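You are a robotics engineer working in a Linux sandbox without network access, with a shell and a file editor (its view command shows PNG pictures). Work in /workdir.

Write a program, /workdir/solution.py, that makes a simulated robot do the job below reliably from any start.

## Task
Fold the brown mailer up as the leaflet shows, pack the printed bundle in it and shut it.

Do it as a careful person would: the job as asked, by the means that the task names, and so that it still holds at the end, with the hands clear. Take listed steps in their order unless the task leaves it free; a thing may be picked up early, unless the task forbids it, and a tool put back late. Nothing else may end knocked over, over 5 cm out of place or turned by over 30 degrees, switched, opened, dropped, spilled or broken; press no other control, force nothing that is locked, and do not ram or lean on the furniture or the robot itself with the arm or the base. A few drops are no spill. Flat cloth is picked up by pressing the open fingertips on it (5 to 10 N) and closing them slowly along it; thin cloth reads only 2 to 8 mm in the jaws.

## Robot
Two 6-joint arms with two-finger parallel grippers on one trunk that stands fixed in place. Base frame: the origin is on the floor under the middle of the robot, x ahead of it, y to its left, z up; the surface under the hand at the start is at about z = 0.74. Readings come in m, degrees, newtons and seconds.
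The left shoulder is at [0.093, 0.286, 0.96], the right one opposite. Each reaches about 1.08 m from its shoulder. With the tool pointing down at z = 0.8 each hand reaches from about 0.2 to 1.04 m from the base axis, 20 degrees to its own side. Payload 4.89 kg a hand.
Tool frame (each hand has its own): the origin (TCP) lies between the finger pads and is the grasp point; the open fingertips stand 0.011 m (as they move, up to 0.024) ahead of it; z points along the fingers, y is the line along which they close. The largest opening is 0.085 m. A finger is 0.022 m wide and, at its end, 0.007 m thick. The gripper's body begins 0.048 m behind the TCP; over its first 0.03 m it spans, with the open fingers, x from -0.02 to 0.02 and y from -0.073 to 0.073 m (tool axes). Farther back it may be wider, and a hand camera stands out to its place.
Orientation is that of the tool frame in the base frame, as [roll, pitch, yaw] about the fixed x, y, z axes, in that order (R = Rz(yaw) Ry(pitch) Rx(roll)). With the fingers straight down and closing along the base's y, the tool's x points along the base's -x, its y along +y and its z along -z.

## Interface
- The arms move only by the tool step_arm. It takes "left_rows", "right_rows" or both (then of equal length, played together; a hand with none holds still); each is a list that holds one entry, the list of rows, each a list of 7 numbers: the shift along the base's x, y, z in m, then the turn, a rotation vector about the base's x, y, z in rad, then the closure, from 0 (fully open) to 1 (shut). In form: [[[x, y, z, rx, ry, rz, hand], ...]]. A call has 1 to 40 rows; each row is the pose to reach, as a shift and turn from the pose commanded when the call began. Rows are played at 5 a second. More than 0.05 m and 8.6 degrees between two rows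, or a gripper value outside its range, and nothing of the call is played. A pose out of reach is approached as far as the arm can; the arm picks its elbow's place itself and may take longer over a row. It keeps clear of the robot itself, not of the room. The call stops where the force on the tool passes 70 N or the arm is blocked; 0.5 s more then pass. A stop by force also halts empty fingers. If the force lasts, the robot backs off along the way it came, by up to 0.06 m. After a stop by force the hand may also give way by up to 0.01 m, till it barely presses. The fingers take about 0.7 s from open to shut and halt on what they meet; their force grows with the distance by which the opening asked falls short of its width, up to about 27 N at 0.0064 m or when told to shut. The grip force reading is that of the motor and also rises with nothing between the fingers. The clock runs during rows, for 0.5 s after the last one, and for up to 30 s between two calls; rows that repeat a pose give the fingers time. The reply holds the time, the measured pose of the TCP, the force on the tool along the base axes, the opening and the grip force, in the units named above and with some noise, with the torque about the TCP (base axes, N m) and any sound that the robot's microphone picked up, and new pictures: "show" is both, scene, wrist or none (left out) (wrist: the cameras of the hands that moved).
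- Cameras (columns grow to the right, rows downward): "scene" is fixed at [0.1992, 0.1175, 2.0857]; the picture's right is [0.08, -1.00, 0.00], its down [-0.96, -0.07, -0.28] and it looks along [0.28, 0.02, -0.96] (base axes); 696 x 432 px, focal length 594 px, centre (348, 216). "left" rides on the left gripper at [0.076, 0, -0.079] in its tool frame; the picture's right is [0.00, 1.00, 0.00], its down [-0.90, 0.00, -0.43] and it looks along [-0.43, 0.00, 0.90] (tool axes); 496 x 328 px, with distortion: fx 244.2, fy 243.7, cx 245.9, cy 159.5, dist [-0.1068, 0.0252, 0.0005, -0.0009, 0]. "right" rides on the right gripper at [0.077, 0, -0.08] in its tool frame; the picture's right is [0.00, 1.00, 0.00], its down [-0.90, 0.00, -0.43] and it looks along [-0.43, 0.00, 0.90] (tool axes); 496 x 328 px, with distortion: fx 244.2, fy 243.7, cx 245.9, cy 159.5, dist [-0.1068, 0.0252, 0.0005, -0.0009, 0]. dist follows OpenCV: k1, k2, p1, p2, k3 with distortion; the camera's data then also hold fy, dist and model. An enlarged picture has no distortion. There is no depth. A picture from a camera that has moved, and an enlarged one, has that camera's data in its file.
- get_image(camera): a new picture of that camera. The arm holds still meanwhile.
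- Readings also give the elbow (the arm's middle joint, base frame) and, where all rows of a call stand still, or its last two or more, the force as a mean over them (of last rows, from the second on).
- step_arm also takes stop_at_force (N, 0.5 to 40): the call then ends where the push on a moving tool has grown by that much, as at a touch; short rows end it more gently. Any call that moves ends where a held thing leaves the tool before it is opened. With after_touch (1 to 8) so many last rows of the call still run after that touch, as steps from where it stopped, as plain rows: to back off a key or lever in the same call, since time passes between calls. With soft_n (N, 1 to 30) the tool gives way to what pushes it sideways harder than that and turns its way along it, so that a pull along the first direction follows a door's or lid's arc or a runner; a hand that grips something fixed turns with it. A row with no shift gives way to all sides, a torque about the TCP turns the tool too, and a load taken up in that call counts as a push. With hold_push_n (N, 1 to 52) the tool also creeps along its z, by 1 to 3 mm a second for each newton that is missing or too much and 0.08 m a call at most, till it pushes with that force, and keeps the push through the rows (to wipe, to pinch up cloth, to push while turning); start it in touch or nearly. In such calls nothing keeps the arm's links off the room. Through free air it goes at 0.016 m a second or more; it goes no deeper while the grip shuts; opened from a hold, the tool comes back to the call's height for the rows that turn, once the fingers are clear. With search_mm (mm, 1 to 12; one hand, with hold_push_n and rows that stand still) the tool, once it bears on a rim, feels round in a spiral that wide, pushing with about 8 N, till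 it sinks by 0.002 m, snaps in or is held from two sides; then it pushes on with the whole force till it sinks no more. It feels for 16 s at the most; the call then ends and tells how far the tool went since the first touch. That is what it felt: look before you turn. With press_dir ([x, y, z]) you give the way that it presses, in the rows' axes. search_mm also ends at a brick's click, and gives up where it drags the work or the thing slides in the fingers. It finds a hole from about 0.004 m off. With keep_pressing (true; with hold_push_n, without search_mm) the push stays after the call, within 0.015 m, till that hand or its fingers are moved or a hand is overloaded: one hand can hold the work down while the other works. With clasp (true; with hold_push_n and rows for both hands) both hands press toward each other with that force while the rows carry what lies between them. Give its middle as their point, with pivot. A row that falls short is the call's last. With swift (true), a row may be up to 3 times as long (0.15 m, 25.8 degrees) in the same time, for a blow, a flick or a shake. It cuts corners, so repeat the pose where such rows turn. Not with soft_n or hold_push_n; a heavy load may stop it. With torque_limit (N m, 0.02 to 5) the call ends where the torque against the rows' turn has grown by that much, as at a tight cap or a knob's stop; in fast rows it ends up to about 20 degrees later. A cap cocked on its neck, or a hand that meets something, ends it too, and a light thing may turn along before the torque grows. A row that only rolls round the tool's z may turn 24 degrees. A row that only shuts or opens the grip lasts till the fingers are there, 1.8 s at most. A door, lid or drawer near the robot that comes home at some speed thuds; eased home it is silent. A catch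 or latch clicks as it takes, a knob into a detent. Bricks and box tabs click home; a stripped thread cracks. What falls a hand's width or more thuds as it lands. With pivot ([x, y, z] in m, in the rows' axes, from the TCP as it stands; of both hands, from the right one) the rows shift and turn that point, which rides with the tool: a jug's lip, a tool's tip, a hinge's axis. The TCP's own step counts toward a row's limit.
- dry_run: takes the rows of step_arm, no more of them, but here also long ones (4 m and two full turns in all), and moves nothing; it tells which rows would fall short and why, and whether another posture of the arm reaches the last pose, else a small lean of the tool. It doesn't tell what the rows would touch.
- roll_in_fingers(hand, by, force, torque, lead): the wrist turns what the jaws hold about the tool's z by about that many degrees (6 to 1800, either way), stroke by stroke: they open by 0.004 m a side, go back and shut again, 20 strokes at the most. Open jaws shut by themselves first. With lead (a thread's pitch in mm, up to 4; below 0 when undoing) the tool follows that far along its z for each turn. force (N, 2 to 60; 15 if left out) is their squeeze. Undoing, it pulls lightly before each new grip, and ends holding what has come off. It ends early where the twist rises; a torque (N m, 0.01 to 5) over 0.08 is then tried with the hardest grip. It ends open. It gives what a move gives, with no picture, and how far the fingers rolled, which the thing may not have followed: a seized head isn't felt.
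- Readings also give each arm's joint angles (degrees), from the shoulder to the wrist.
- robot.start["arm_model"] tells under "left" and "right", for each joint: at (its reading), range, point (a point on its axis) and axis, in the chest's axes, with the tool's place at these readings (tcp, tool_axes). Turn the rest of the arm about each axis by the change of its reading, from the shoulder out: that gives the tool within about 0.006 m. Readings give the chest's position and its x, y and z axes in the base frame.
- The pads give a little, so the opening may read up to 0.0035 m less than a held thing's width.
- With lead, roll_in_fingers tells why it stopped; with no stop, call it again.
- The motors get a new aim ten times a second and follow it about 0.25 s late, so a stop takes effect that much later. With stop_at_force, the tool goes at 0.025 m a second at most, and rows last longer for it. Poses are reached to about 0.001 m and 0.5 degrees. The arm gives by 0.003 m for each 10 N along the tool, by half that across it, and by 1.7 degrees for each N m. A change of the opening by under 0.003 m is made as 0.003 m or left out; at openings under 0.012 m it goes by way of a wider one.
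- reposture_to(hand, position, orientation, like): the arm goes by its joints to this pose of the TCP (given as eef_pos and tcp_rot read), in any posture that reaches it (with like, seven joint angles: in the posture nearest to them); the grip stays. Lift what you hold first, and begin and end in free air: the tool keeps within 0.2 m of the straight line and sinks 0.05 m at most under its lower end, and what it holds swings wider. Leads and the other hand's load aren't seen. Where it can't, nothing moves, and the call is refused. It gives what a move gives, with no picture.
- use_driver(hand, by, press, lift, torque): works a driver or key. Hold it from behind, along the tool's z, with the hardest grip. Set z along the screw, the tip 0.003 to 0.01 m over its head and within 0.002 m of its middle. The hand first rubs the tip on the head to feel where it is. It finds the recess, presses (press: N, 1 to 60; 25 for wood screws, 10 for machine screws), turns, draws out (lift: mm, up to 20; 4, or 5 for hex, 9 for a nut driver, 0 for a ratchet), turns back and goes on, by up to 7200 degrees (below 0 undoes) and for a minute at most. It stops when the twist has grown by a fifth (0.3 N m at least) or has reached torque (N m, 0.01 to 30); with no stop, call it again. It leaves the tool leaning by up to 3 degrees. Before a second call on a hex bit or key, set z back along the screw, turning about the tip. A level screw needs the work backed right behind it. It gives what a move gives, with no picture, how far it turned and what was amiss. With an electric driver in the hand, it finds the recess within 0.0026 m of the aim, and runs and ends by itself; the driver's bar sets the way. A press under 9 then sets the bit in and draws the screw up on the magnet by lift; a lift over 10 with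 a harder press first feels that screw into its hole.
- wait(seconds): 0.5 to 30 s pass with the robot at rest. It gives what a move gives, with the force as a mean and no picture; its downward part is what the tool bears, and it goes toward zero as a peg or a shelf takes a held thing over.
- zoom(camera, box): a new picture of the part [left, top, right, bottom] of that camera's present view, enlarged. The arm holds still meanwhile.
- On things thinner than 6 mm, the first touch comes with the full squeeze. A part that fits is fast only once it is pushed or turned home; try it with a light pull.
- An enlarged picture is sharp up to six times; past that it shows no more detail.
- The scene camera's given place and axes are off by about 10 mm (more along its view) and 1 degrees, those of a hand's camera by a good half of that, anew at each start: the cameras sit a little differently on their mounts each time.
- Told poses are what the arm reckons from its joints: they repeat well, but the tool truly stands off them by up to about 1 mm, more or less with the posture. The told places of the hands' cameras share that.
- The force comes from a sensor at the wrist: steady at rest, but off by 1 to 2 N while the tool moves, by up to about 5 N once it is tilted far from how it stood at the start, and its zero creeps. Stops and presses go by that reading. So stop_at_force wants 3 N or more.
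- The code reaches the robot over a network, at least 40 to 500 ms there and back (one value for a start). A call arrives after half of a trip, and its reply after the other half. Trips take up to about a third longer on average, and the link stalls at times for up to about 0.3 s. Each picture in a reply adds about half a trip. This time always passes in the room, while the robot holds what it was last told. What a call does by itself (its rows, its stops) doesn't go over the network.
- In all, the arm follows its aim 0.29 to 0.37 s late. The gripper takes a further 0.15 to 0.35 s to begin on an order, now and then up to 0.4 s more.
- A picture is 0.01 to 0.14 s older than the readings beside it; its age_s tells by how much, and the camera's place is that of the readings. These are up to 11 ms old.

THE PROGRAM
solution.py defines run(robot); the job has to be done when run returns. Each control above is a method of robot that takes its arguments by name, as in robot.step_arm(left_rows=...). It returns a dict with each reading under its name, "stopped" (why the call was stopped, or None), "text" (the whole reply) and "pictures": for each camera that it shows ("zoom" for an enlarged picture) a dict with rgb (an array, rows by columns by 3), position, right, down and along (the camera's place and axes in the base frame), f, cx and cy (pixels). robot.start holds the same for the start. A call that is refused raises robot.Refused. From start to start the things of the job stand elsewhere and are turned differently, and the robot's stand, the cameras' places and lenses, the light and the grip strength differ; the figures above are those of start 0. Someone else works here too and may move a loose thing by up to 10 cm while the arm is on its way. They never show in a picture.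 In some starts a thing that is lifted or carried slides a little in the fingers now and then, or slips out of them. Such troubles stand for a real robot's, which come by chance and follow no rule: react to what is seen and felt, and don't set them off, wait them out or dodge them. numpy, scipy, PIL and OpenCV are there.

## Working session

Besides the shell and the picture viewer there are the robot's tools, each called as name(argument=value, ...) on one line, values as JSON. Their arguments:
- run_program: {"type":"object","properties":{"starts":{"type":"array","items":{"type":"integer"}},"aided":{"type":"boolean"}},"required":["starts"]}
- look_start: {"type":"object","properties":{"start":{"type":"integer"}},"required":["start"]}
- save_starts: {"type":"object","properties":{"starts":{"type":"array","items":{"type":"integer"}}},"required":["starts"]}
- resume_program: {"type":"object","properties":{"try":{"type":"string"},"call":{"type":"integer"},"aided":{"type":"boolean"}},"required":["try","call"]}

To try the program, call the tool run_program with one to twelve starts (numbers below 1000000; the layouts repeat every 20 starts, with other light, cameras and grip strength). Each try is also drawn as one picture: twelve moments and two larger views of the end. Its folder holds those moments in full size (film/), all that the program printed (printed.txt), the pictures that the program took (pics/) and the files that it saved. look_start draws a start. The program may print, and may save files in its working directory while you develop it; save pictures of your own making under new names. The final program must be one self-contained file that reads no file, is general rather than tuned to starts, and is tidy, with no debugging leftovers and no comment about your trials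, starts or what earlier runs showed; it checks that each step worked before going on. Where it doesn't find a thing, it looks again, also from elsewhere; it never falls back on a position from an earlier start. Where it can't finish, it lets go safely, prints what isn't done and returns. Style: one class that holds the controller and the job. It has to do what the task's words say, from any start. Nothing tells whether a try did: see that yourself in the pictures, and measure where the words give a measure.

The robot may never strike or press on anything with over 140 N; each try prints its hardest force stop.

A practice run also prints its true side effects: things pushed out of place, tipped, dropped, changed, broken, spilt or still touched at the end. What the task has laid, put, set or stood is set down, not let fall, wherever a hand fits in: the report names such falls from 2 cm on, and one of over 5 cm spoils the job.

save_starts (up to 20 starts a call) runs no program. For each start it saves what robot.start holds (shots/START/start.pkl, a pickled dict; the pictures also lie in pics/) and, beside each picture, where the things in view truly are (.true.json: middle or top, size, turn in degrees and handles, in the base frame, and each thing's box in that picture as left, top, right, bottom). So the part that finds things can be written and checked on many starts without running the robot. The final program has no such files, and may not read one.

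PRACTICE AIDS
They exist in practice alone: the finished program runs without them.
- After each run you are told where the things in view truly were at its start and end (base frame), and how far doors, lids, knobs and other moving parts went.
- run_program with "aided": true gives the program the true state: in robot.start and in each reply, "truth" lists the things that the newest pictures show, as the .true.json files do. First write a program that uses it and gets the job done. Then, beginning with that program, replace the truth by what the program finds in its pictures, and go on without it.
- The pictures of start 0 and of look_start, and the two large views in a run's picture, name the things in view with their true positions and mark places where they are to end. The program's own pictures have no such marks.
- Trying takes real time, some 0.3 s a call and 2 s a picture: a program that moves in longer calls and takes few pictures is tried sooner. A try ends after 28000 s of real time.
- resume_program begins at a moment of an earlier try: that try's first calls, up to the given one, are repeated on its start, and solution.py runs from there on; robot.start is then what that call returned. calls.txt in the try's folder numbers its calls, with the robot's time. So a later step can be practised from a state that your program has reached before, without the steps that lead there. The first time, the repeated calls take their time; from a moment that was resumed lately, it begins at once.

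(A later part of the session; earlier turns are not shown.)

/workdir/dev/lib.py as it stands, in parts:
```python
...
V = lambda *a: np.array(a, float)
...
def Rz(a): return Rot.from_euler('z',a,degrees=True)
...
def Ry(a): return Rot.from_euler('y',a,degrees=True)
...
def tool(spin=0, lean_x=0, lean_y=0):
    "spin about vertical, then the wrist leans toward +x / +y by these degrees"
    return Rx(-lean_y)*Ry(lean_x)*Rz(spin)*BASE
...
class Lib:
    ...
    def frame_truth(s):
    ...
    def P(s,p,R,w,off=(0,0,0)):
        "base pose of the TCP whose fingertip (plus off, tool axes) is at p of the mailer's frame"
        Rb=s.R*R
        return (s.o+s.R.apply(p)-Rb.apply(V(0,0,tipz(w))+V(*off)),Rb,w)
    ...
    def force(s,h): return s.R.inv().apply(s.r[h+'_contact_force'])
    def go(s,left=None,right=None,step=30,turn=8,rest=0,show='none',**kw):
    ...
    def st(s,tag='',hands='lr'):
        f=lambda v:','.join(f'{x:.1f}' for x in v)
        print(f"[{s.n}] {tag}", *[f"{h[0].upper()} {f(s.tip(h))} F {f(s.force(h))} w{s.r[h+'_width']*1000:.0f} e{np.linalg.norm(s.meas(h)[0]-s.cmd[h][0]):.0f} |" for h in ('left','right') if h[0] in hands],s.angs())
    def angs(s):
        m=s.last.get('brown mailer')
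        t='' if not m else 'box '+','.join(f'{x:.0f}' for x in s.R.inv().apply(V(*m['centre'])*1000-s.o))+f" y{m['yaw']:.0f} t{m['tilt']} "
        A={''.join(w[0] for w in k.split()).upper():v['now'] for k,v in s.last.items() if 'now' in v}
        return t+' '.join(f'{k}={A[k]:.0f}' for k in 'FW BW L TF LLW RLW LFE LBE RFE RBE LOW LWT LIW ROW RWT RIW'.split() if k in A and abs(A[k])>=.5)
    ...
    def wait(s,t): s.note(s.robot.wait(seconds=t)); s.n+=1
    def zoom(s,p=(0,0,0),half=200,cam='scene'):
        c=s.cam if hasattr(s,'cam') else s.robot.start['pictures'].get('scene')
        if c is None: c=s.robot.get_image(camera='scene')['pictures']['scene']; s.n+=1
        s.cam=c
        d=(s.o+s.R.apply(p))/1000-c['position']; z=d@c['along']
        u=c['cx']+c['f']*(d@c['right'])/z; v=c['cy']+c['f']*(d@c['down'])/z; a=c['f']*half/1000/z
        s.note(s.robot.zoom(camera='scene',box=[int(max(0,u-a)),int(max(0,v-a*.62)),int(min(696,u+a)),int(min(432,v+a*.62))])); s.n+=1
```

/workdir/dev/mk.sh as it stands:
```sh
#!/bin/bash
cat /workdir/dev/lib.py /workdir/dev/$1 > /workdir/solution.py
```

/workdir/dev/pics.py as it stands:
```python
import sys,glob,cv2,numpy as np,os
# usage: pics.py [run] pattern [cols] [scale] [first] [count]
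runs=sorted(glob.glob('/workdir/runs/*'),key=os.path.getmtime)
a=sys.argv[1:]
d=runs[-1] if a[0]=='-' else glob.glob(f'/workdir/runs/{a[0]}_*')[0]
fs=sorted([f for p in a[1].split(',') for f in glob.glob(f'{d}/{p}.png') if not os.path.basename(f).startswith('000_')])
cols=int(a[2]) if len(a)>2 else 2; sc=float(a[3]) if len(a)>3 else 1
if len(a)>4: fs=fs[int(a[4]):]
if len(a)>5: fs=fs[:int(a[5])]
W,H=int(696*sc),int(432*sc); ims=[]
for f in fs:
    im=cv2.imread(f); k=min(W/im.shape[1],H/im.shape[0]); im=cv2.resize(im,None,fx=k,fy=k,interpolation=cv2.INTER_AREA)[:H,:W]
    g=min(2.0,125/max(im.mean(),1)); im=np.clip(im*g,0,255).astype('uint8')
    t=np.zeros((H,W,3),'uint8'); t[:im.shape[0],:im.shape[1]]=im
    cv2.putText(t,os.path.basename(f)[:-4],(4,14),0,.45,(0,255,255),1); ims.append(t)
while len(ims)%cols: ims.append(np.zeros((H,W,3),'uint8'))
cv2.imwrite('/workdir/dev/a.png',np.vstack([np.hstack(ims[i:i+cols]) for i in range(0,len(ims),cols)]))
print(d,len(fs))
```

run_program(starts=[4], aided=true)

```text
start 4: the program ran to its end; ended at 17 s after 7 calls; force stops 0; side effects: pk box is still touched; picture: runs/009_start4/film.png
truly, at the start (base frame, m): brown mailer middle [0.452, 0.171, 0.741], turned -97.0 degrees; printed bundle middle [0.529, -0.143, 0.766], turned -156.0 degrees; brown mailer inside top [0.456, 0.17, 0.743], turned -97.0 degrees; bundle board middle [0.529, -0.143, 0.743], turned 114.0 degrees; brown mailer right lid wing middle [0.589, 0.017, 0.741], turned to 0.0 degrees (shut 90.0, open 0.0); brown mailer right back ear middle [0.51, 0.016, 0.741], turned to 0.0 degrees (shut 90.0, open 0.0); brown mailer right inner wall middle [0.425, -0.04, 0.741], turned to 0.0 degrees (shut 90.0, open 0.0);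 brown mailer right wall top middle [0.429, -0.012, 0.741], turned to 0.0 degrees (shut 90.0, open 0.0); brown mailer right outer wall middle [0.433, 0.018, 0.741], turned to -0.0 degrees (shut 90.0, open 0.0); brown mailer left back ear middle [0.547, 0.306, 0.741], turned to 0.0 degrees (shut 90.0, open 0.0); brown mailer left lid wing middle [0.623, 0.285, 0.741], turned to 0.0 degrees (shut 90.0, open 0.0); brown mailer left outer wall middle [0.472, 0.324, 0.741], turned to -0.0 degrees (shut 90.0, open 0.0); brown mailer left wall top middle [0.476, 0.353, 0.741], turned to 0.0 degrees (shut 90.0, open 0.0); brown mailer left inner wall middle [0.479, 0.382, 0.741], turned to 0.0 degrees (shut 90.0, open 0.0); brown mailer right front ear middle [0.358, 0.036, 0.741], turned to -0.0 degrees (shut 90.0, open 0.0); mailer leaflet middle [0.826, 0.299, 0.873], turned -84.0 degrees
truly, at the end (base frame, m): brown mailer middle [0.374, 0.156, 0.741], turned -91.0 degrees; printed bundle middle [0.529, -0.143, 0.766], turned -156.0 degrees; brown mailer inside top [0.378, 0.156, 0.743], turned -91.0 degrees; brown mailer back wall middle [0.452, 0.155, 0.742], turned to 0.0 degrees (shut 90.0, open 0.0); brown mailer front wall middle [0.296, 0.158, 0.742], turned to 0.0 degrees (shut 90.0, open 0.0); brown mailer right front ear middle [0.295, 0.011, 0.742], turned to 0.0 degrees (shut 90.0, open 0.0); brown mailer lid middle [0.528, 0.154, 0.742], turned to -0.0 degrees (shut 90.0, open 0.0); brown mailer right back ear middle [0.448, 0.009, 0.742], turned to 0.0 degrees (shut 90.0, open 0.0); brown mailer right outer wall middle [0.371, 0.003, 0.742], turned to 0.0 degrees (shut 90.0, open 0.0); brown mailer right wall top middle [0.371, -0.027, 0.742], turned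 to -0.0 degrees (shut 90.0, open 0.0); brown mailer right lid wing middle [0.527, 0.019, 0.742], turned to 0.0 degrees (shut 90.0, open 0.0); brown mailer left back ear middle [0.452, 0.302, 0.742], turned to 0.1 degrees (shut 90.0, open 0.0); brown mailer left outer wall middle [0.376, 0.31, 0.742], turned to 0.0 degrees (shut 90.0, open 0.0); brown mailer left front ear middle [0.299, 0.304, 0.742], turned to 0.0 degrees (shut 90.0, open 0.0); brown mailer right inner wall middle [0.37, -0.056, 0.742], turned to -0.0 degrees (shut 90.0, open 0.0); brown mailer tuck flap middle [0.601, 0.153, 0.741], turned to 0.0 degrees (shut 90.0, open 0.0)
truly, parts that move: brown mailer right lid wing turns from 90 (shut) to 0 (open) degrees: 0 at the start, 0 to 0 on the way, 0 at the end; brown mailer right back ear turns from 90 (shut) to 0 (open) degrees: 0 at the start, 0 to 0 on the way, 0 at the end; brown mailer right inner wall turns from 90 (shut) to 0 (open) degrees: 0 at the start, 0 to 0 on the way, -0 at the end; brown mailer right wall top turns from 90 (shut) to 0 (open) degrees: 0 at the start, 0 to 0 on the way, -0 at the end; brown mailer right outer wall turns from 90 (shut) to 0 (open) degrees: -0 at the start, -0 to 0.1 on the way, 0 at the end; brown mailer left back ear turns from 90 (shut) to 0 (open) degrees: 0 at the start, 0 to 0.1 on the way, 0.1 at the end; brown mailer left lid wing turns from 90 (shut) to 0 (open) degrees: 0 at the start, 0 to 0 on the way, 0 at the end; brown mailer left outer wall turns from 90 (shut) to 0 (open) degrees: -0 at the start, -0 to -0 on the way, 0 at the end
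frame [452. 171. 740.] -97.24
[2] down L 0.5,19.8,3.6 F -0.6,-1.8,8.2 w86 e3 | box 0,0,1 y-97 t0 
[3] dragged L 0.4,21.8,3.5 F -0.3,3.4,11.0 w86 e4 | box -7,15,1 y-91 t0 
frame [373.6 156.4 740. ] -90.66
[5] over L 30.0,25.1,15.0 F -0.8,1.6,2.4 w0 e0 | R 29.4,-140.5,100.0 F -0.0,0.2,-0.5 w0 e1 | box 0,0,2 y-91 t0 
[6] down L 30.4,25.1,4.8 F -1.2,-3.8,24.3 w0 e7 | R 30.5,-135.2,9.8 F 0.3,0.0,0.1 w0 e1 | box 0,0,1 y-91 t0 
[7] under L 30.4,25.2,4.8 F -1.2,-3.6,24.4 w0 e7 | R 30.4,-125.1,-8.8 F 0.4,0.6,1.0 w0 e1 | box 0,0,1 y-91 t0
```

```bash
cd /workdir; python3 dev/pics.py - 'pics/*' 3 0.66
```

```text
/workdir/runs/009_start4 2
```

View /workdir/dev/a.png

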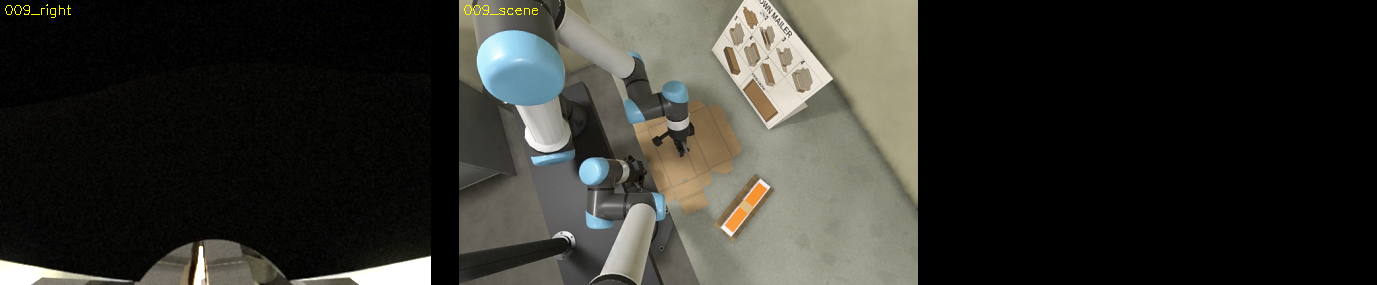

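```bash
cd /workdir; cat > dev/e2.py <<'E'
def run(robot):
    s=Lib(robot); s.o=V(373.6,156.4,740); s.R=Rz(-90.66)
    L=tool(0,-25,10); R=tool(); X=30
    s.cmd['left']=s.P((X,25,-2),L,0)
    s.go(right=[s.P((X,-120,10),R,0),s.P((X,-118,-10),R,0)],left=s.P((X,25,-5),L,0),step=10); s.st('down')
    def arc(a,r=53,d=0):
        a=np.radians(a); return s.P((X,-51.3-r*np.cos(a)-11,d+r*np.sin(a)),R,0)
    s.go(right=[arc(0,46,-10)]+[arc(a,46,-10) for a in (8,18,28)],left=s.P((X,19,-5),L,0),step=10,rest=0); s.st('28')
    s.go(right=arc(36,46,-10)); s.st('36','r')
    s.go(right=arc(45,46,-10)); s.st('45','r')
    s.go(right=s.P((X,-122,22),R,0),left=s.P((X,24,-3),L,0)); s.st('off','r')
    s.wait(5); s.st('','r')
    s.wait(20); s.st('','r')
E
dev/mk.sh e2.py
```

```text
(no output)
```

resume_program(try="009_start4", call=6, aided=true)

```text
start 4: the program ran to its end; ended at 48 s after 7 calls; force stops 0; side effects: pk box is still touched; picture: runs/010_start4/film.png
truly, at the start (base frame, m): brown mailer middle [0.452, 0.171, 0.741], turned -97.0 degrees; printed bundle middle [0.529, -0.143, 0.766], turned -156.0 degrees; brown mailer inside top [0.456, 0.17, 0.743], turned -97.0 degrees; bundle board middle [0.529, -0.143, 0.743], turned 114.0 degrees; brown mailer right lid wing middle [0.589, 0.017, 0.741], turned to 0.0 degrees (shut 90.0, open 0.0); brown mailer right back ear middle [0.51, 0.016, 0.741], turned to 0.0 degrees (shut 90.0, open 0.0); brown mailer right inner wall middle [0.425, -0.04, 0.741], turned to 0.0 degrees (shut 90.0, open 0.0); brown mailer right wall top middle [0.429, -0.012, 0.741], turned to 0.0 degrees (shut 90.0, open 0.0); brown mailer right outer wall middle [0.433, 0.018, 0.741], turned to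 -0.0 degrees (shut 90.0, open 0.0); brown mailer left back ear middle [0.547, 0.306, 0.741], turned to 0.0 degrees (shut 90.0, open 0.0); brown mailer left lid wing middle [0.623, 0.285, 0.741], turned to 0.0 degrees (shut 90.0, open 0.0); brown mailer left outer wall middle [0.472, 0.324, 0.741], turned to -0.0 degrees (shut 90.0, open 0.0); brown mailer left wall top middle [0.476, 0.353, 0.741], turned to 0.0 degrees (shut 90.0, open 0.0); brown mailer left inner wall middle [0.479, 0.382, 0.741], turned to 0.0 degrees (shut 90.0, open 0.0); brown mailer right front ear middle [0.358, 0.036, 0.741], turned to -0.0 degrees (shut 90.0, open 0.0); mailer leaflet middle [0.826, 0.299, 0.873], turned -84.0 degrees
truly, at the end (base frame, m): brown mailer middle [0.377, 0.157, 0.741], turned -91.0 degrees; printed bundle middle [0.529, -0.143, 0.766], turned -156.0 degrees; brown mailer inside top [0.381, 0.156, 0.743], turned -91.0 degrees; brown mailer back wall middle [0.455, 0.156, 0.742], turned to 0.0 degrees (shut 90.0, open 0.0); brown mailer front wall middle [0.3, 0.157, 0.748], turned to 15.1 degrees (shut 90.0, open 0.0); brown mailer lid middle [0.531, 0.155, 0.742], turned to -0.0 degrees (shut 90.0, open 0.0); brown mailer right front ear middle [0.3, 0.011, 0.748], turned to 0.0 degrees (shut 90.0, open 0.0); brown mailer right back ear middle [0.452, 0.01, 0.742], turned to 0.0 degrees (shut 90.0, open 0.0); brown mailer right outer wall middle [0.375, 0.003, 0.742], turned to 0.6 degrees (shut 90.0, open 0.0); brown mailer right wall top middle [0.375, -0.027, 0.742], turned to -0.0 degrees (shut 90.0, open 0.0); brown mailer left back ear middle [0.455, 0.302, 0.742], turned to 0.1 degrees (shut 90.0, open 0.0); brown mailer right lid wing middle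 [0.531, 0.02, 0.742], turned to 0.0 degrees (shut 90.0, open 0.0); brown mailer left outer wall middle [0.378, 0.311, 0.742], turned to 0.6 degrees (shut 90.0, open 0.0); brown mailer left front ear middle [0.302, 0.303, 0.748], turned to 0.0 degrees (shut 90.0, open 0.0); brown mailer right inner wall middle [0.375, -0.056, 0.742], turned to -0.0 degrees (shut 90.0, open 0.0); brown mailer left lid wing middle [0.533, 0.29, 0.742], turned to 0.0 degrees (shut 90.0, open 0.0)
truly, parts that move: brown mailer right lid wing turns from 90 (shut) to 0 (open) degrees: 0 at the start, 0 to 0 on the way, 0 at the end; brown mailer right back ear turns from 90 (shut) to 0 (open) degrees: 0 at the start, 0 to 0 on the way, 0 at the end; brown mailer right inner wall turns from 90 (shut) to 0 (open) degrees: 0 at the start, 0 to 0 on the way, -0 at the end; brown mailer right wall top turns from 90 (shut) to 0 (open) degrees: 0 at the start, 0 to 0 on the way, -0 at the end; brown mailer right outer wall turns from 90 (shut) to 0 (open) degrees: -0 at the start, -0 to 0.6 on the way, 0.6 at the end; brown mailer left back ear turns from 90 (shut) to 0 (open) degrees: 0 at the start, 0 to 0.1 on the way, 0.1 at the end; brown mailer left lid wing turns from 90 (shut) to 0 (open) degrees: 0 at the start, 0 to 0 on the way, 0 at the end; brown mailer left outer wall turns from 90 (shut) to 0 (open) degrees: -0 at the start, -0 to 0.6 on the way, 0.6 at the end
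[1] down L 30.1,25.0,4.7 F -1.3,-6.3,34.1 w0 e10 | R 29.8,-118.4,-10.6 F 0.2,0.2,0.2 w0 e1 | box 0,0,1 y-91 t0 
[2] 28 L 29.1,25.9,5.3 F -2.4,12.0,27.7 w0 e12 | R 30.6,-110.5,9.8 F 0.6,-19.9,-2.1 w0 e7 | box 0,2,4 y-90 t3 FW=14 BW=2 LOW=0 ROW=0
[3] 36 R 30.6,-105.9,15.6 F 1.9,-16.6,1.3 w0 e6 | box 0,3,1 y-90 t0 FW=29 LOW=1 ROW=1
[4] 45 R 30.4,-101.4,23.0 F 3.8,-18.5,5.8 w0 e6 | box 0,3,1 y-90 t0 FW=38 LOW=1 ROW=1
[5] off R 30.0,-122.1,21.9 F 0.5,0.2,0.1 w0 e0 | box -1,3,1 y-91 t0 FW=15 LOW=1 ROW=1
[6]  R 30.2,-122.0,21.5 F 0.6,0.2,-0.1 w0 e1 | box -1,3,1 y-91 t0 FW=15 LOW=1 ROW=1
[7]  R 30.2,-122.0,21.5 F 0.5,0.6,-0.1 w0 e1 | box -1,3,1 y-91 t0 FW=15 LOW=1 ROW=1
```

```bash
cd /workdir; cat > dev/e2.py <<'E'
def run(robot):
    s=Lib(robot); s.o=V(377,156.6,740); s.R=Rz(-90.66)
    L=tool(0,-25,10); R=tool(0,15); X=70
    s.cmd['left']=s.P((X-40,21,-3),L,0)
    s.go(right=[s.P((X,-122,15),R,0)],step=10); s.st('down')
    def arc(a,r=40):
        a=np.radians(a)
        if a<=np.pi/2: return s.P((X,-51.3-53*np.cos(a)-12.5,min(1.5+r,53*np.sin(a)-12)),R,0)
        return s.P((X,-51.3-r*np.cos(a)-11-1.5,1.5+r*np.sin(a)+1.5*-np.cos(a)),R,0)
    last=30
    for a in (60,90,105,120,135):
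        s.go(right=[arc(b) for b in np.linspace(last,a,6)],step=6,rest=2); s.st(f'{a}','lr')
        last=a-45
        s.go(right=[arc(b) for b in np.linspace(a,last,6)],step=8,rest=2); s.st('off','r')
    s.wait(20); s.st('','r')
    s.zoom()
E
dev/mk.sh e2.py
```

```text
(no output)
```

resume_program(try="010_start4", call=11, aided=true)

```text
start 4: the program ran to its end; ended at 77 s after 14 calls; force stops 0; side effects: pk box is still touched; pk box front is still touched; picture: runs/011_start4/film.png
truly, at the start (base frame, m): brown mailer middle [0.452, 0.171, 0.741], turned -97.0 degrees; printed bundle middle [0.529, -0.143, 0.766], turned -156.0 degrees; brown mailer inside top [0.456, 0.17, 0.743], turned -97.0 degrees; bundle board middle [0.529, -0.143, 0.743], turned 114.0 degrees; brown mailer right lid wing middle [0.589, 0.017, 0.741], turned to 0.0 degrees (shut 90.0, open 0.0); brown mailer right back ear middle [0.51, 0.016, 0.741], turned to 0.0 degrees (shut 90.0, open 0.0); brown mailer right inner wall middle [0.425, -0.04, 0.741], turned to 0.0 degrees (shut 90.0, open 0.0); brown mailer right wall top middle [0.429, -0.012, 0.741], turned to 0.0 degrees (shut 90.0, open 0.0); brown mailer right outer wall middle [0.433, 0.018, 0.741], turned to -0.0 degrees (shut 90.0, open 0.0); brown mailer left back ear middle [0.547, 0.306, 0.741], turned to 0.0 degrees (shut 90.0, open 0.0); brown mailer left lid wing middle [0.623, 0.285, 0.741], turned to 0.0 degrees (shut 90.0, open 0.0); brown mailer left outer wall middle [0.472, 0.324, 0.741], turned to -0.0 degrees (shut 90.0, open 0.0); brown mailer left wall top middle [0.476, 0.353, 0.741], turned to 0.0 degrees (shut 90.0, open 0.0); brown mailer left inner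 wall middle [0.479, 0.382, 0.741], turned to 0.0 degrees (shut 90.0, open 0.0); brown mailer right front ear middle [0.358, 0.036, 0.741], turned to -0.0 degrees (shut 90.0, open 0.0); mailer leaflet middle [0.826, 0.299, 0.873], turned -84.0 degrees
truly, at the end (base frame, m): brown mailer middle [0.382, 0.156, 0.741], turned -89.0 degrees; printed bundle middle [0.529, -0.143, 0.766], turned -156.0 degrees; brown mailer inside top [0.386, 0.156, 0.743], turned -89.0 degrees; brown mailer back wall middle [0.46, 0.157, 0.742], turned to 0.1 degrees (shut 90.0, open 0.0); brown mailer front wall middle [0.327, 0.155, 0.768], turned to 82.2 degrees (shut 90.0, open 0.0); brown mailer right front ear middle [0.33, 0.008, 0.766], turned to 0.0 degrees (shut 90.0, open 0.0); brown mailer right outer wall middle [0.385, 0.002, 0.742], turned to 0.3 degrees (shut 90.0, open 0.0); brown mailer lid middle [0.536, 0.159, 0.742], turned to -0.0 degrees (shut 90.0, open 0.0); brown mailer right back ear middle [0.462, 0.011, 0.742], turned to 0.1 degrees (shut 90.0, open 0.0); brown mailer right wall top middle [0.386, -0.028, 0.742], turned to -0.0 degrees (shut 90.0, open 0.0); brown mailer right inner wall middle [0.387, -0.057, 0.742], turned to -0.0 degrees (shut 90.0, open 0.0); brown mailer left back ear middle [0.455, 0.304, 0.742], turned to 0.1 degrees (shut 90.0, open 0.0); brown mailer left outer wall middle [0.378, 0.31, 0.742], turned to 0.4 degrees (shut 90.0, open 0.0); brown mailer right lid wing middle [0.54, 0.024, 0.742], turned to 0.0 degrees (shut 90.0, open 0.0); brown mailer left front ear middle [0.324, 0.301, 0.766], turned to 0.0 degrees (shut 90.0, open 0.0); brown mailer left lid wing middle [0.534, 0.294, 0.742], turned to 0.0 degrees (shut 90.0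, open 0.0)
truly, parts that move: brown mailer right lid wing turns from 90 (shut) to 0 (open) degrees: 0 at the start, 0 to 0 on the way, 0 at the end; brown mailer right back ear turns from 90 (shut) to 0 (open) degrees: 0 at the start, 0 to 0.1 on the way, 0.1 at the end; brown mailer right inner wall turns from 90 (shut) to 0 (open) degrees: 0 at the start, 0 to 0 on the way, -0 at the end; brown mailer right wall top turns from 90 (shut) to 0 (open) degrees: 0 at the start, 0 to 0 on the way, -0 at the end; brown mailer right outer wall turns from 90 (shut) to 0 (open) degrees: -0 at the start, -0 to 0.6 on the way, 0.3 at the end; brown mailer left back ear turns from 90 (shut) to 0 (open) degrees: 0 at the start, 0 to 0.1 on the way, 0.1 at the end; brown mailer left lid wing turns from 90 (shut) to 0 (open) degrees: 0 at the start, 0 to 0 on the way, 0 at the end; brown mailer left outer wall turns from 90 (shut) to 0 (open) degrees: -0 at the start, -0 to 0.6 on the way, 0.4 at the end
[1] down L 29.3,22.7,4.8 F -4.8,1.8,26.2 w0 e8 | R 70.0,-122.4,15.0 F 0.3,0.3,-1.1 w0 e0 | box -0,-0,1 y-91 t0 FW=15 LOW=1 ROW=1
[2] 60 L 29.1,23.5,4.5 F -3.7,3.7,24.7 w0 e8 | R 70.1,-90.3,33.7 F 0.5,0.2,-0.5 w0 e0 | box 1,1,1 y-90 t0 FW=16 LOW=0 ROW=0
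[3] off R 70.1,-114.7,1.4 F 0.8,0.5,-0.2 w0 e0 | box 1,1,1 y-90 t0 FW=10 LOW=0 ROW=0
[4] 90 L 28.8,24.5,4.8 F -4.7,6.2,24.2 w0 e8 | R 69.8,-65.0,41.6 F 1.1,-5.4,2.5 w0 e1 | box 1,5,1 y-89 t0 FW=81
[5] off R 69.7,-101.3,24.9 F 1.1,0.2,-0.4 w0 e1 | box 1,5,1 y-89 t0 FW=40
[6] 105 L 28.9,24.4,4.8 F -4.7,5.9,24.0 w0 e8 | R 70.0,-55.1,41.2 F 1.4,-5.5,1.7 w0 e2 | box 1,5,1 y-89 t0 FW=92
[7] off R 69.9,-90.5,33.4 F 1.0,0.1,-0.1 w0 e1 | box 1,5,1 y-89 t0 FW=50
[8] 120 L 28.9,24.4,4.8 F -4.6,6.1,24.0 w0 e8 | R 69.9,-45.4,38.1 F 1.2,-5.1,4.2 w0 e2 | box 1,5,1 y-89 t0 FW=107
[9] off R 69.9,-77.9,39.0 F 1.3,0.1,0.1 w0 e0 | box 1,5,1 y-89 t0 FW=66
[10] 135 L 29.0,24.3,4.8 F -3.9,6.0,23.8 w0 e8 | R 69.0,-35.9,32.9 F -0.1,-3.5,5.4 w0 e2 | box 1,5,1 y-89 t0 FW=124
[11] off R 69.8,-63.9,40.9 F 0.9,-0.4,0.4 w0 e0 | box 1,5,1 y-89 t0 FW=82
[12]  R 70.0,-64.0,40.8 F 1.5,-0.9,0.1 w0 e0 | box 1,5,1 y-89 t0 FW=82
```

```bash
cd /workdir
cat > dev/e3.py <<'E'
def run(robot):
    s=Lib(robot); s.frame_truth()
    L=tool()
    s.go(left=[s.P((0,20,60),L,85),s.P((0,20,8),L,85)]); s.go(left=s.P((0,20,1),L,85),step=3,rest=1); s.st('down','l')
    s.o=V(420,200,740); s.R=Rz(-90)
    s.go(left=s.P((0,20,1),L,85),step=8,turn=2); s.st('dragged','l')
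    s.go(left=s.P((0,20,30),L,85)); s.frame_truth()
    L=tool(0,-25,10); X=30; R=tool(0,0,0)
    s.go(left=s.P((X,15,15),L,0),right=s.P((X,-125,60),R,60),rest=2); s.st('over')
    s.go(left=s.P((X,15,-4),L,0),right=s.P((X,-122,1),R,60),step=10,rest=1); s.st('down')
    # finger A is the right one, B the left one; poses are given by where their tips stand
    def AB(ya,za,yb,zb,lean=0):
        R=Rz(np.degrees((ya-yb)/67))*Ry(-np.degrees((za-zb)/67))*tool(0,0,-lean)
        return s.P((X,-104.4+(ya+yb)/2,(za+zb)/2),R,60,off=(-11,0,0))
    s.go(right=AB(3,0,-3,0),left=s.P((X,11,-4),L,0),step=4); s.st('A in')
    s.go(right=AB(3,7,-3,0),step=4); s.st('A up','r')
    s.go(right=AB(2,7,6,0),step=4); s.st('B in','r')
    s.go(right=[AB(2,9,8,5,3),AB(4,14,12,12,8),AB(10,21,17,20,10),AB(18,26,24,26,10)],step=10); s.st('lift','lr')
E
dev/mk.sh e3.py
```

```text
(no output)
```

run_program(starts=[4], aided=true)

```text
start 4: the program ran to its end; ended at 19 s after 10 calls; force stops 0; side effects: pk box is still touched; picture: runs/012_start4/film.png
truly, at the start (base frame, m): brown mailer middle [0.452, 0.171, 0.741], turned -97.0 degrees; printed bundle middle [0.529, -0.143, 0.766], turned -156.0 degrees; brown mailer inside top [0.456, 0.17, 0.743], turned -97.0 degrees; bundle board middle [0.529, -0.143, 0.743], turned 114.0 degrees; brown mailer right lid wing middle [0.589, 0.017, 0.741], turned to 0.0 degrees (shut 90.0, open 0.0); brown mailer right back ear middle [0.51, 0.016, 0.741], turned to 0.0 degrees (shut 90.0, open 0.0); brown mailer right inner wall middle [0.425, -0.04, 0.741], turned to 0.0 degrees (shut 90.0, open 0.0); brown mailer right wall top middle [0.429, -0.012, 0.741], turned to 0.0 degrees (shut 90.0, open 0.0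); brown mailer right outer wall middle [0.433, 0.018, 0.741], turned to -0.0 degrees (shut 90.0, open 0.0); brown mailer left back ear middle [0.547, 0.306, 0.741], turned to 0.0 degrees (shut 90.0, open 0.0); brown mailer left lid wing middle [0.623, 0.285, 0.741], turned to 0.0 degrees (shut 90.0, open 0.0); brown mailer left outer wall middle [0.472, 0.324, 0.741], turned to -0.0 degrees (shut 90.0, open 0.0); brown mailer left wall top middle [0.476, 0.353, 0.741], turned to 0.0 degrees (shut 90.0, open 0.0); brown mailer left inner wall middle [0.479, 0.382, 0.741], turned to 0.0 degrees (shut 90.0, open 0.0); brown mailer right front ear middle [0.358, 0.036, 0.741], turned to -0.0 degrees (shut 90.0, open 0.0); mailer leaflet middle [0.826, 0.299, 0.873], turned -84.0 degrees
truly, at the end (base frame, m): brown mailer middle [0.43, 0.19, 0.741], turned -95.0 degrees; printed bundle middle [0.529, -0.143, 0.766], turned -156.0 degrees; brown mailer inside top [0.434, 0.19, 0.743], turned -95.0 degrees; brown mailer front wall middle [0.352, 0.197, 0.742], turned to 0.8 degrees (shut 90.0, open 0.0); brown mailer back wall middle [0.508, 0.184, 0.741], turned to 0.0 degrees (shut 90.0, open 0.0); brown mailer right front ear middle [0.342, 0.051, 0.742], turned to 0.0 degrees (shut 90.0, open 0.0); brown mailer right outer wall middle [0.418, 0.037, 0.742], turned to 0.0 degrees (shut 90.0, open 0.0); brown mailer lid middle [0.584, 0.178, 0.741], turned to -0.0 degrees (shut 90.0, open 0.0); brown mailer right back ear middle [0.494, 0.039, 0.742], turned to 0.0 degrees (shut 90.0, open 0.0); brown mailer right wall top middle [0.415, 0.007, 0.742], turned to -0.0 degrees (shut 90.0, open 0.0); brown mailer left outer wall middle [0.442, 0.344, 0.742], turned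 to 0.0 degrees (shut 90.0, open 0.0); brown mailer left back ear middle [0.518, 0.33, 0.742], turned to 0.0 degrees (shut 90.0, open 0.0); brown mailer right lid wing middle [0.574, 0.044, 0.742], turned to 0.0 degrees (shut 90.0, open 0.0); brown mailer left front ear middle [0.365, 0.342, 0.742], turned to 0.0 degrees (shut 90.0, open 0.0); brown mailer right inner wall middle [0.413, -0.022, 0.742], turned to -0.0 degrees (shut 90.0, open 0.0); brown mailer left wall top middle [0.444, 0.374, 0.742], turned to -0.0 degrees (shut 90.0, open 0.0)
truly, parts that move: brown mailer right lid wing turns from 90 (shut) to 0 (open) degrees: 0 at the start, 0 to 0 on the way, 0 at the end; brown mailer right back ear turns from 90 (shut) to 0 (open) degrees: 0 at the start, 0 to 0 on the way, 0 at the end; brown mailer right inner wall turns from 90 (shut) to 0 (open) degrees: 0 at the start, 0 to 0 on the way, -0 at the end; brown mailer right wall top turns from 90 (shut) to 0 (open) degrees: 0 at the start, 0 to 0 on the way, -0 at the end; brown mailer right outer wall turns from 90 (shut) to 0 (open) degrees: -0 at the start, -0 to -0 on the way, 0 at the end; brown mailer left back ear turns from 90 (shut) to 0 (open) degrees: 0 at the start, 0 to 0 on the way, 0 at the end; brown mailer left lid wing turns from 90 (shut) to 0 (open) degrees: 0 at the start, 0 to 0 on the way, 0 at the end; brown mailer left outer wall turns from 90 (shut) to 0 (open) degrees: -0 at the start, -0 to -0 on the way, 0 at the end
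frame [452. 171. 740.] -97.24
[2] down L 0.0,19.8,3.7 F -0.2,-1.3,6.8 w86 e2 | box 0,0,1 y-97 t0 
[3] dragged L 0.8,20.7,3.5 F 1.4,1.0,4.7 w86 e2 | box 10,10,1 y-95 t0 
frame [429.8 190.4 740. ] -94.59
[5] over L 29.5,15.1,15.4 F -1.4,1.8,2.3 w0 e1 | R 29.9,-125.7,59.9 F 0.2,0.3,-0.4 w59 e1 | box 0,0,1 y-95 t0 
[6] down L 29.6,15.1,4.7 F -3.9,-3.5,29.3 w0 e9 | R 30.5,-122.6,0.7 F -0.3,-0.3,0.2 w59 e1 | box 0,0,1 y-95 t0 
[7] A in L 29.7,15.2,4.6 F -2.8,5.1,26.7 w0 e9 | R 30.8,-118.3,0.8 F 1.1,-8.0,2.6 w59 e3 | box 0,0,1 y-95 t0 
[8] A up R 30.1,-116.2,4.2 F 0.7,-0.8,1.5 w59 e1 | box 0,0,1 y-95 t0 FW=1
[9] B in R 29.2,-111.4,4.4 F -0.9,-2.0,2.2 w59 e1 | box 0,0,1 y-95 t0 FW=1
[10] lift L 29.7,15.2,4.6 F -3.0,4.8,27.1 w0 e9 | R 29.7,-94.2,23.9 F 0.2,-0.1,0.5 w59 e1 | box 0,0,1 y-95 t0 FW=1
```

```bash
cd /workdir; cat > dev/e2.py <<'E'
def run(robot):
    s=Lib(robot); s.o=V(429.8,190.4,740); s.R=Rz(-94.59)
    L=tool(0,-25,10)
    s.cmd['left']=s.P((30,15,-4),L,0)
    s.go(right=s.P((30,-122,40),tool(),60))
    for name,R,w,z in (('closed',tool(),0,0),('open',tool(90),40,0),('lean about closing axis',tool(90,15),40,3),('lean other',tool(0,15),0,2)):
        s.go(right=s.P((200,10,20),R,w),rest=2); f0=s.force('right')
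        s.go(right=s.P((200,10,z),R,w),step=5); 
        s.go(right=s.P((175,10,z),R,w),step=5); f=s.force('right')-f0
        s.wait(2); g=s.force('right')-f0
        print(name,f,'%.2f'%(f[0]/f[2]),g,s.angs())
        s.go(right=s.P((175,10,20),R,w))
    # pad face on the front edge
    X=45
    def pad(y,z,lean,w=80): return s.P((X,-104.4+y,z),tool(90,0,-lean),w,off=(0,w/2,0))
    print(tool(90).apply([0,1,0]))
    s.go(left=[s.P((30,15,20),L,0),s.P((X,40,20),tool(0,-20,30),0)])
    s.go(right=[s.P((175,10,40),tool(90),80)],left=s.P((X,40,-2),tool(0,-20,30),0))
    s.go(right=[pad(-5,30,5),pad(-5,5,5)]); s.go(right=pad(-5,.5,5),show='both'); s.st('down')
    s.go(right=pad(4,.5,5),left=s.P((X,36,-2),tool(0,-20,30),0)); s.st('in')
    for a in (5,10,15,22,30):
        a=np.radians(a); s.go(right=pad(53-49*np.cos(a),.5+49*np.sin(a),5+np.degrees(a)/2)); s.st('','r')
E
dev/mk.sh e2.py; python3 -c "
exec(open('dev/lib.py').read()); print(tool(90).as_matrix())"
```

```text
[[ 1. -0. -0.]
 [-0. -1. -0.]
 [ 0.  0. -1.]]
```

resume_program(try="012_start4", call=6, aided=true)

```text
start 4: the program ran to its end; ended at 68 s after 31 calls; force stops 0; side effects: pk box is still touched; pk box front is still touched; picture: runs/013_start4/film.png
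truly, at the start (base frame, m): brown mailer middle [0.452, 0.171, 0.741], turned -97.0 degrees; printed bundle middle [0.529, -0.143, 0.766], turned -156.0 degrees; brown mailer inside top [0.456, 0.17, 0.743], turned -97.0 degrees; bundle board middle [0.529, -0.143, 0.743], turned 114.0 degrees; brown mailer right lid wing middle [0.589, 0.017, 0.741], turned to 0.0 degrees (shut 90.0, open 0.0); brown mailer right back ear middle [0.51, 0.016, 0.741], turned to 0.0 degrees (shut 90.0, open 0.0); brown mailer right inner wall middle [0.425, -0.04, 0.741], turned to 0.0 degrees (shut 90.0, open 0.0); brown mailer right wall top middle [0.429, -0.012, 0.741], turned to 0.0 degrees (shut 90.0, open 0.0); brown mailer right outer wall middle [0.433, 0.018, 0.741], turned to -0.0 degrees (shut 90.0, open 0.0); brown mailer left back ear middle [0.547, 0.306, 0.741], turned to 0.0 degrees (shut 90.0, open 0.0); brown mailer left lid wing middle [0.623, 0.285, 0.741], turned to 0.0 degrees (shut 90.0, open 0.0); brown mailer left outer wall middle [0.472, 0.324, 0.741], turned to -0.0 degrees (shut 90.0, open 0.0); brown mailer left wall top middle [0.476, 0.353, 0.741], turned to 0.0 degrees (shut 90.0, open 0.0); brown mailer left inner wall middle [0.479, 0.382, 0.741], turned to 0.0 degrees (shut 90.0, open 0.0); brown mailer right front ear middle [0.358, 0.036, 0.741], turned to -0.0 degrees (shut 90.0, open 0.0); mailer leaflet middle [0.826, 0.299, 0.873], turned -84.0 degrees
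truly, at the end (base frame, m): brown mailer middle [0.431, 0.19, 0.748], turned -95.0 degrees; printed bundle middle [0.529, -0.143, 0.766], turned -156.0 degrees; brown mailer inside top [0.435, 0.19, 0.749], turned -95.0 degrees; brown mailer back wall middle [0.508, 0.184, 0.741], turned to 6.9 degrees (shut 90.0, open 0.0); brown mailer front wall middle [0.354, 0.196, 0.759], turned to 5.6 degrees (shut 90.0, open 0.0); brown mailer right front ear middle [0.344, 0.05, 0.759], turned to 0.0 degrees (shut 90.0, open 0.0); brown mailer lid middle [0.584, 0.178, 0.742], turned to -0.0 degrees (shut 90.0, open 0.0); brown mailer right back ear middle [0.495, 0.038, 0.741], turned to 0.0 degrees (shut 90.0, open 0.0); brown mailer right outer wall middle [0.419, 0.037, 0.748], turned to 1.4 degrees (shut 90.0, open 0.0); brown mailer right lid wing middle [0.575, 0.043, 0.742], turned to 0.0 degrees (shut 90.0, open 0.0); brown mailer right wall top middle [0.417, 0.007, 0.749], turned to 0.1 degrees (shut 90.0, open 0.0); brown mailer tuck flap middle [0.657, 0.172, 0.742], turned to 0.0 degrees (shut 90.0, open 0.0); brown mailer right inner wall middle [0.414, -0.022, 0.75], turned to 0.1 degrees (shut 90.0, open 0.0); brown mailer left back ear middle [0.518, 0.33, 0.741], turned to 0.0 degrees (shut 90.0, open 0.0); brown mailer left front ear middle [0.367, 0.342, 0.759], turned to 0.0 degrees (shut 90.0, open 0.0); brown mailer left outer wall middle [0.443, 0.344, 0.748], turned to 1.4 degrees (shut 90.0, open 0.0)
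truly, parts that move: brown mailer right lid wing turns from 90 (shut) to 0 (open) degrees: 0 at the start, 0 to 0 on the way, 0 at the end; brown mailer right back ear turns from 90 (shut) to 0 (open) degrees: 0 at the start, 0 to 0 on the way, 0 at the end; brown mailer right inner wall turns from 90 (shut) to 0 (open) degrees: 0 at the start, -0.1 to 0.2 on the way, 0.1 at the end; brown mailer right wall top turns from 90 (shut) to 0 (open) degrees: 0 at the start, -0.1 to 0.2 on the way, 0.1 at the end; brown mailer right outer wall turns from 90 (shut) to 0 (open) degrees: -0 at the start, -0 to 1.4 on the way, 1.4 at the end; brown mailer left back ear turns from 90 (shut) to 0 (open) degrees: 0 at the start, 0 to 0 on the way, 0 at the end; brown mailer left lid wing turns from 90 (shut) to 0 (open) degrees: 0 at the start, 0 to 0 on the way, 0 at the end; brown mailer left outer wall turns from 90 (shut) to 0 (open) degrees: -0 at the start, -0 to 1.4 on the way, 1.4 at the end
closed [4.9 0.1 7.3] 0.67 [4.5 0.6 7. ] box 0,0,1 y-95 t0 
open [ 6.2 -0.6 10.7] 0.58 [ 6.2 -0.6 10.5] box 0,0,1 y-95 t0 
lean about closing axis [7.5 0.5 6.8] 1.10 [7.3 0.8 7.2] box 0,0,1 y-95 t0 
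lean other [3.  0.6 4.2] 0.70 [3.8 0.1 4.7] box 0,0,1 y-95 t0 
[-0. -1.  0.]
[25] down L 44.8,40.0,8.2 F -1.7,-5.5,35.0 w0 e10 | R 44.7,-69.3,4.7 F 0.1,1.1,2.0 w80 e1 | box 0,0,2 y-95 t0 
[26] in L 44.7,40.0,8.1 F 0.6,3.8,31.5 w0 e11 | R 44.7,-63.3,4.5 F -0.5,-7.6,1.8 w81 e3 | box 0,0,2 y-95 t0 
[27]  R 44.9,-63.3,10.1 F -0.5,-7.1,-1.0 w81 e3 | box 0,0,2 y-95 t1 FW=1 BW=1
[28]  R 45.0,-63.4,15.5 F -1.0,-7.9,-0.9 w81 e3 | box 0,0,3 y-95 t2 FW=2 BW=2
[29]  R 44.9,-63.0,21.2 F -1.7,-8.2,-0.4 w81 e3 | box 0,0,4 y-95 t3 FW=3 BW=3 LOW=1 ROW=1
[30]  R 44.9,-62.2,30.1 F 0.6,-12.3,0.3 w82 e3 | box 0,1,6 y-95 t5 FW=4 BW=5 LOW=1 ROW=1
[31]  R 45.1,-62.0,38.5 F 1.1,-14.5,1.0 w82 e5 | box 0,1,8 y-95 t7 FW=6 BW=7 LOW=1 ROW=1
```

```bash
cd /workdir; cat >> dev/lib.py <<'E'
    def press(s,p,R,w,depth):
        "pose that sets the lowest corner of the fingertips on p, depth below the card's top"
        x=R.apply([1,0,0]); k=-np.sign(x[2]) if abs(x[2])>.05 else 0
        return s.P((p[0],p[1],3-depth),R,w,off=(11*k,0,0))
E
cat > dev/e3.py <<'E'
def run(robot):
    s=Lib(robot); s.frame_truth()
    L=tool(0,0,-20)
    s.go(left=[s.press((0,30),L,85,-50),s.press((0,30),L,85,-5)]); s.go(left=s.press((0,30),L,85,3),step=3,rest=1); s.st('down','l')
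    s.o=V(400,220,740); s.R=Rz(-90)
    s.go(left=s.press((0,30),L,85,3),step=8,turn=2); s.st('dragged','l')
    s.go(left=s.press((0,30),L,85,-30)); s.frame_truth()
    L=tool(0,0,40); X=45; W=45
    def pad(y,z,lean,w=W): return s.P((X,y,z),tool(90,0,-lean),w,off=(0,w/2,0))
    s.go(left=s.press((X,5),L,85,-15),right=pad(-112,100,5),rest=1)
    s.go(left=s.press((X,5),L,85,6),right=pad(-112,8,5),step=15); 
    s.go(right=pad(-112,.5,5),show='both'); s.st('down')
    s.go(right=pad(-104.4+5,.5,5),left=s.press((X,2),L,85,6)); s.st('in')
    for a in (8,16,24,34,45):
        a=np.radians(a); s.go(right=pad(-51.3-48*np.cos(a),.5+48*np.sin(a),5+np.degrees(a)/3)); s.st('','r')
E
dev/mk.sh e3.py
```

```text
(no output)
```

run_program(starts=[4], aided=true)

```text
start 4: the program ran to its end; ended at 21 s after 13 calls; force stops 0; side effects: pk box is still touched; picture: runs/014_start4/film.png
truly, at the start (base frame, m): brown mailer middle [0.452, 0.171, 0.741], turned -97.0 degrees; printed bundle middle [0.529, -0.143, 0.766], turned -156.0 degrees; brown mailer inside top [0.456, 0.17, 0.743], turned -97.0 degrees; bundle board middle [0.529, -0.143, 0.743], turned 114.0 degrees; brown mailer right lid wing middle [0.589, 0.017, 0.741], turned to 0.0 degrees (shut 90.0, open 0.0); brown mailer right back ear middle [0.51, 0.016, 0.741], turned to 0.0 degrees (shut 90.0, open 0.0); brown mailer right inner wall middle [0.425, -0.04, 0.741], turned to 0.0 degrees (shut 90.0, open 0.0); brown mailer right wall top middle [0.429, -0.012, 0.741], turned to 0.0 degrees (shut 90.0, open 0.0); brown mailer right outer wall middle [0.433, 0.018, 0.741], turned to -0.0 degrees (shut 90.0, open 0.0); brown mailer left back ear middle [0.547, 0.306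, 0.741], turned to 0.0 degrees (shut 90.0, open 0.0); brown mailer left lid wing middle [0.623, 0.285, 0.741], turned to 0.0 degrees (shut 90.0, open 0.0); brown mailer left outer wall middle [0.472, 0.324, 0.741], turned to -0.0 degrees (shut 90.0, open 0.0); brown mailer left wall top middle [0.476, 0.353, 0.741], turned to 0.0 degrees (shut 90.0, open 0.0); brown mailer left inner wall middle [0.479, 0.382, 0.741], turned to 0.0 degrees (shut 90.0, open 0.0); brown mailer right front ear middle [0.358, 0.036, 0.741], turned to -0.0 degrees (shut 90.0, open 0.0); mailer leaflet middle [0.826, 0.299, 0.873], turned -84.0 degrees
truly, at the end (base frame, m): brown mailer middle [0.409, 0.21, 0.741], turned -93.0 degrees; printed bundle middle [0.529, -0.143, 0.766], turned -156.0 degrees; brown mailer inside top [0.413, 0.21, 0.743], turned -93.0 degrees; brown mailer front wall middle [0.332, 0.214, 0.741], turned to 0.0 degrees (shut 90.0, open 0.0); brown mailer back wall middle [0.487, 0.206, 0.742], turned to 0.0 degrees (shut 90.0, open 0.0); brown mailer right outer wall middle [0.402, 0.056, 0.742], turned to 0.0 degrees (shut 90.0, open 0.0); brown mailer right front ear middle [0.325, 0.068, 0.742], turned to 0.0 degrees (shut 90.0, open 0.0); brown mailer right back ear middle [0.479, 0.06, 0.742], turned to 0.0 degrees (shut 90.0, open 0.0); brown mailer right wall top middle [0.4, 0.026, 0.742], turned to -0.0 degrees (shut 90.0, open 0.0); brown mailer lid middle [0.564, 0.202, 0.742], turned to -0.0 degrees (shut 90.0, open 0.0); brown mailer right inner wall middle [0.399, -0.003, 0.742], turned to -0.0 degrees (shut 90.0, open 0.0); brown mailer right lid wing middle [0.558, 0.067, 0.742], turned to 0.0 degrees (shut 90.0, open 0.0); brown mailer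 left outer wall middle [0.417, 0.364, 0.742], turned to 0.1 degrees (shut 90.0, open 0.0); brown mailer left front ear middle [0.34, 0.36, 0.742], turned to 0.0 degrees (shut 90.0, open 0.0); brown mailer left back ear middle [0.493, 0.352, 0.742], turned to 0.0 degrees (shut 90.0, open 0.0); brown mailer left wall top middle [0.419, 0.393, 0.742], turned to 0.0 degrees (shut 90.0, open 0.0)
truly, parts that move: brown mailer right lid wing turns from 90 (shut) to 0 (open) degrees: 0 at the start, 0 to 0 on the way, 0 at the end; brown mailer right back ear turns from 90 (shut) to 0 (open) degrees: 0 at the start, 0 to 0 on the way, 0 at the end; brown mailer right inner wall turns from 90 (shut) to 0 (open) degrees: 0 at the start, 0 to 0 on the way, -0 at the end; brown mailer right wall top turns from 90 (shut) to 0 (open) degrees: 0 at the start, 0 to 0 on the way, -0 at the end; brown mailer right outer wall turns from 90 (shut) to 0 (open) degrees: -0 at the start, -0 to -0 on the way, 0 at the end; brown mailer left back ear turns from 90 (shut) to 0 (open) degrees: 0 at the start, 0 to 0 on the way, 0 at the end; brown mailer left lid wing turns from 90 (shut) to 0 (open) degrees: 0 at the start, 0 to 0 on the way, 0 at the end; brown mailer left outer wall turns from 90 (shut) to 0 (open) degrees: -0 at the start, -0 to 0.1 on the way, 0.1 at the end
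frame [452. 171. 740.] -97.24
[2] down L 0.5,40.4,7.2 F 0.0,-1.8,7.2 w86 e3 | box 0,0,1 y-97 t0 
[3] dragged L 1.0,41.2,7.1 F 1.9,1.5,7.1 w86 e3 | box 10,9,1 y-93 t0 
frame [408.2 210.  740. ] -93.18
[7] down L 44.9,-3.5,10.0 F -1.1,-4.9,20.8 w86 e6 | R 45.1,-90.1,2.9 F 0.1,1.1,1.2 w45 e1 | box 0,-0,1 y-93 t0 
[8] in L 44.9,-3.5,9.9 F -0.6,3.7,19.4 w86 e6 | R 45.3,-80.9,2.8 F -1.1,-10.4,0.2 w46 e4 | box 0,-0,1 y-93 t0 
[9]  R 45.2,-80.7,8.4 F 0.8,-9.6,-2.3 w46 e4 | box 0,-0,1 y-93 t0 FW=5
[10]  R 45.1,-75.1,18.0 F -0.1,0.1,1.0 w45 e0 | box -0,1,1 y-93 t0 
[11]  R 44.8,-73.4,25.4 F 0.3,0.1,0.2 w45 e0 | box -0,1,1 y-93 t0 
[12]  R 45.7,-69.9,34.0 F 0.3,0.7,0.8 w45 e1 | box -0,1,1 y-93 t0 
[13]  R 45.1,-64.0,42.2 F 0.2,0.4,0.5 w45 e0 | box -0,1,1 y-93 t0
```

```bash
cd /workdir; cat >> dev/lib.py <<'E'
    def drag(s,x,y,yaw):
        L,R=tool(0,-15),tool(0,15)
        both=lambda d: dict(left=s.press((-150,20),L,0,d),right=s.press((150,20),R,0,d))
        s.go(**both(-70)); s.go(**both(-6)); s.go(**both(2),step=4,rest=1); s.st('down')
        o0,R0=s.o.copy(),s.R; rv=(Rz(yaw)*R0.inv()).as_rotvec(); P={'left':[],'right':[]}
        for t in np.linspace(0,1,6)[1:]:
            s.o=o0+(V(x,y,740)-o0)*t; s.R=Rot.from_rotvec(rv*t)*R0
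            for h,p in both(2).items(): P[h].append(p)
        s.go(**P,step=8,turn=2); s.st('dragged')
        s.go(**both(-60)); s.frame_truth()
    def lifter(s,side,hinge,X=0,W=60,flip=False):
        "pose maker: the leading corners of two fingers, given in the flap's frame (d outward from the crease, z up)"
        Q=Rz(side)
        def f(d,z,lean=0,skew=0,roll=0):
            R=Rz(np.degrees(skew/(W+7)))*Ry(-np.degrees(roll/(W+7)))*tool(180 if flip else 0,0,-lean)
            return s.P(Q.apply([X,-hinge-d,z]),Q*R,W,off=(11 if flip else -11,0,0))
        return f
E
cat > dev/e3.py <<'E'
def run(robot):
    s=Lib(robot); s.frame_truth()
    s.drag(400,220,-90)
    L=tool(0,0,35); f=s.lifter(0,51.3); E=53.1
    s.go(left=s.press((0,5),L,0,-15),right=f(E+8,60),rest=1)
    s.go(left=s.press((0,5),L,0,7),right=f(E+8,6),step=15); 
    s.go(right=f(E+8,.5,0,6)); s.st('down')
    s.go(right=f(E-1,.5,0,6),left=s.press((0,2),L,0,7)); s.st('A in')
    s.go(right=f(E-1,3.5,0,6,6)); s.st('A up','r')
    s.go(right=[f(E-3,3.5,0,0,6),f(E-1.5,3.5,0,-6,6)]); s.st('B in','r')
    s.go(right=[f(E-1.5,1.5,0,-6,0),f(E-4,2,0,0,0)]); s.st('both','r')
    for a,h,l in ((14,6,8),(22,6,15),(32,8,15),(45,10,15),(60,12,15)):
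        a=np.radians(a); s.go(right=f(49*np.cos(a)-h*np.sin(np.radians(l)),.5+49*np.sin(a)-h,l)); s.st('','r')
E
dev/mk.sh e3.py
```

```text
(no output)
```

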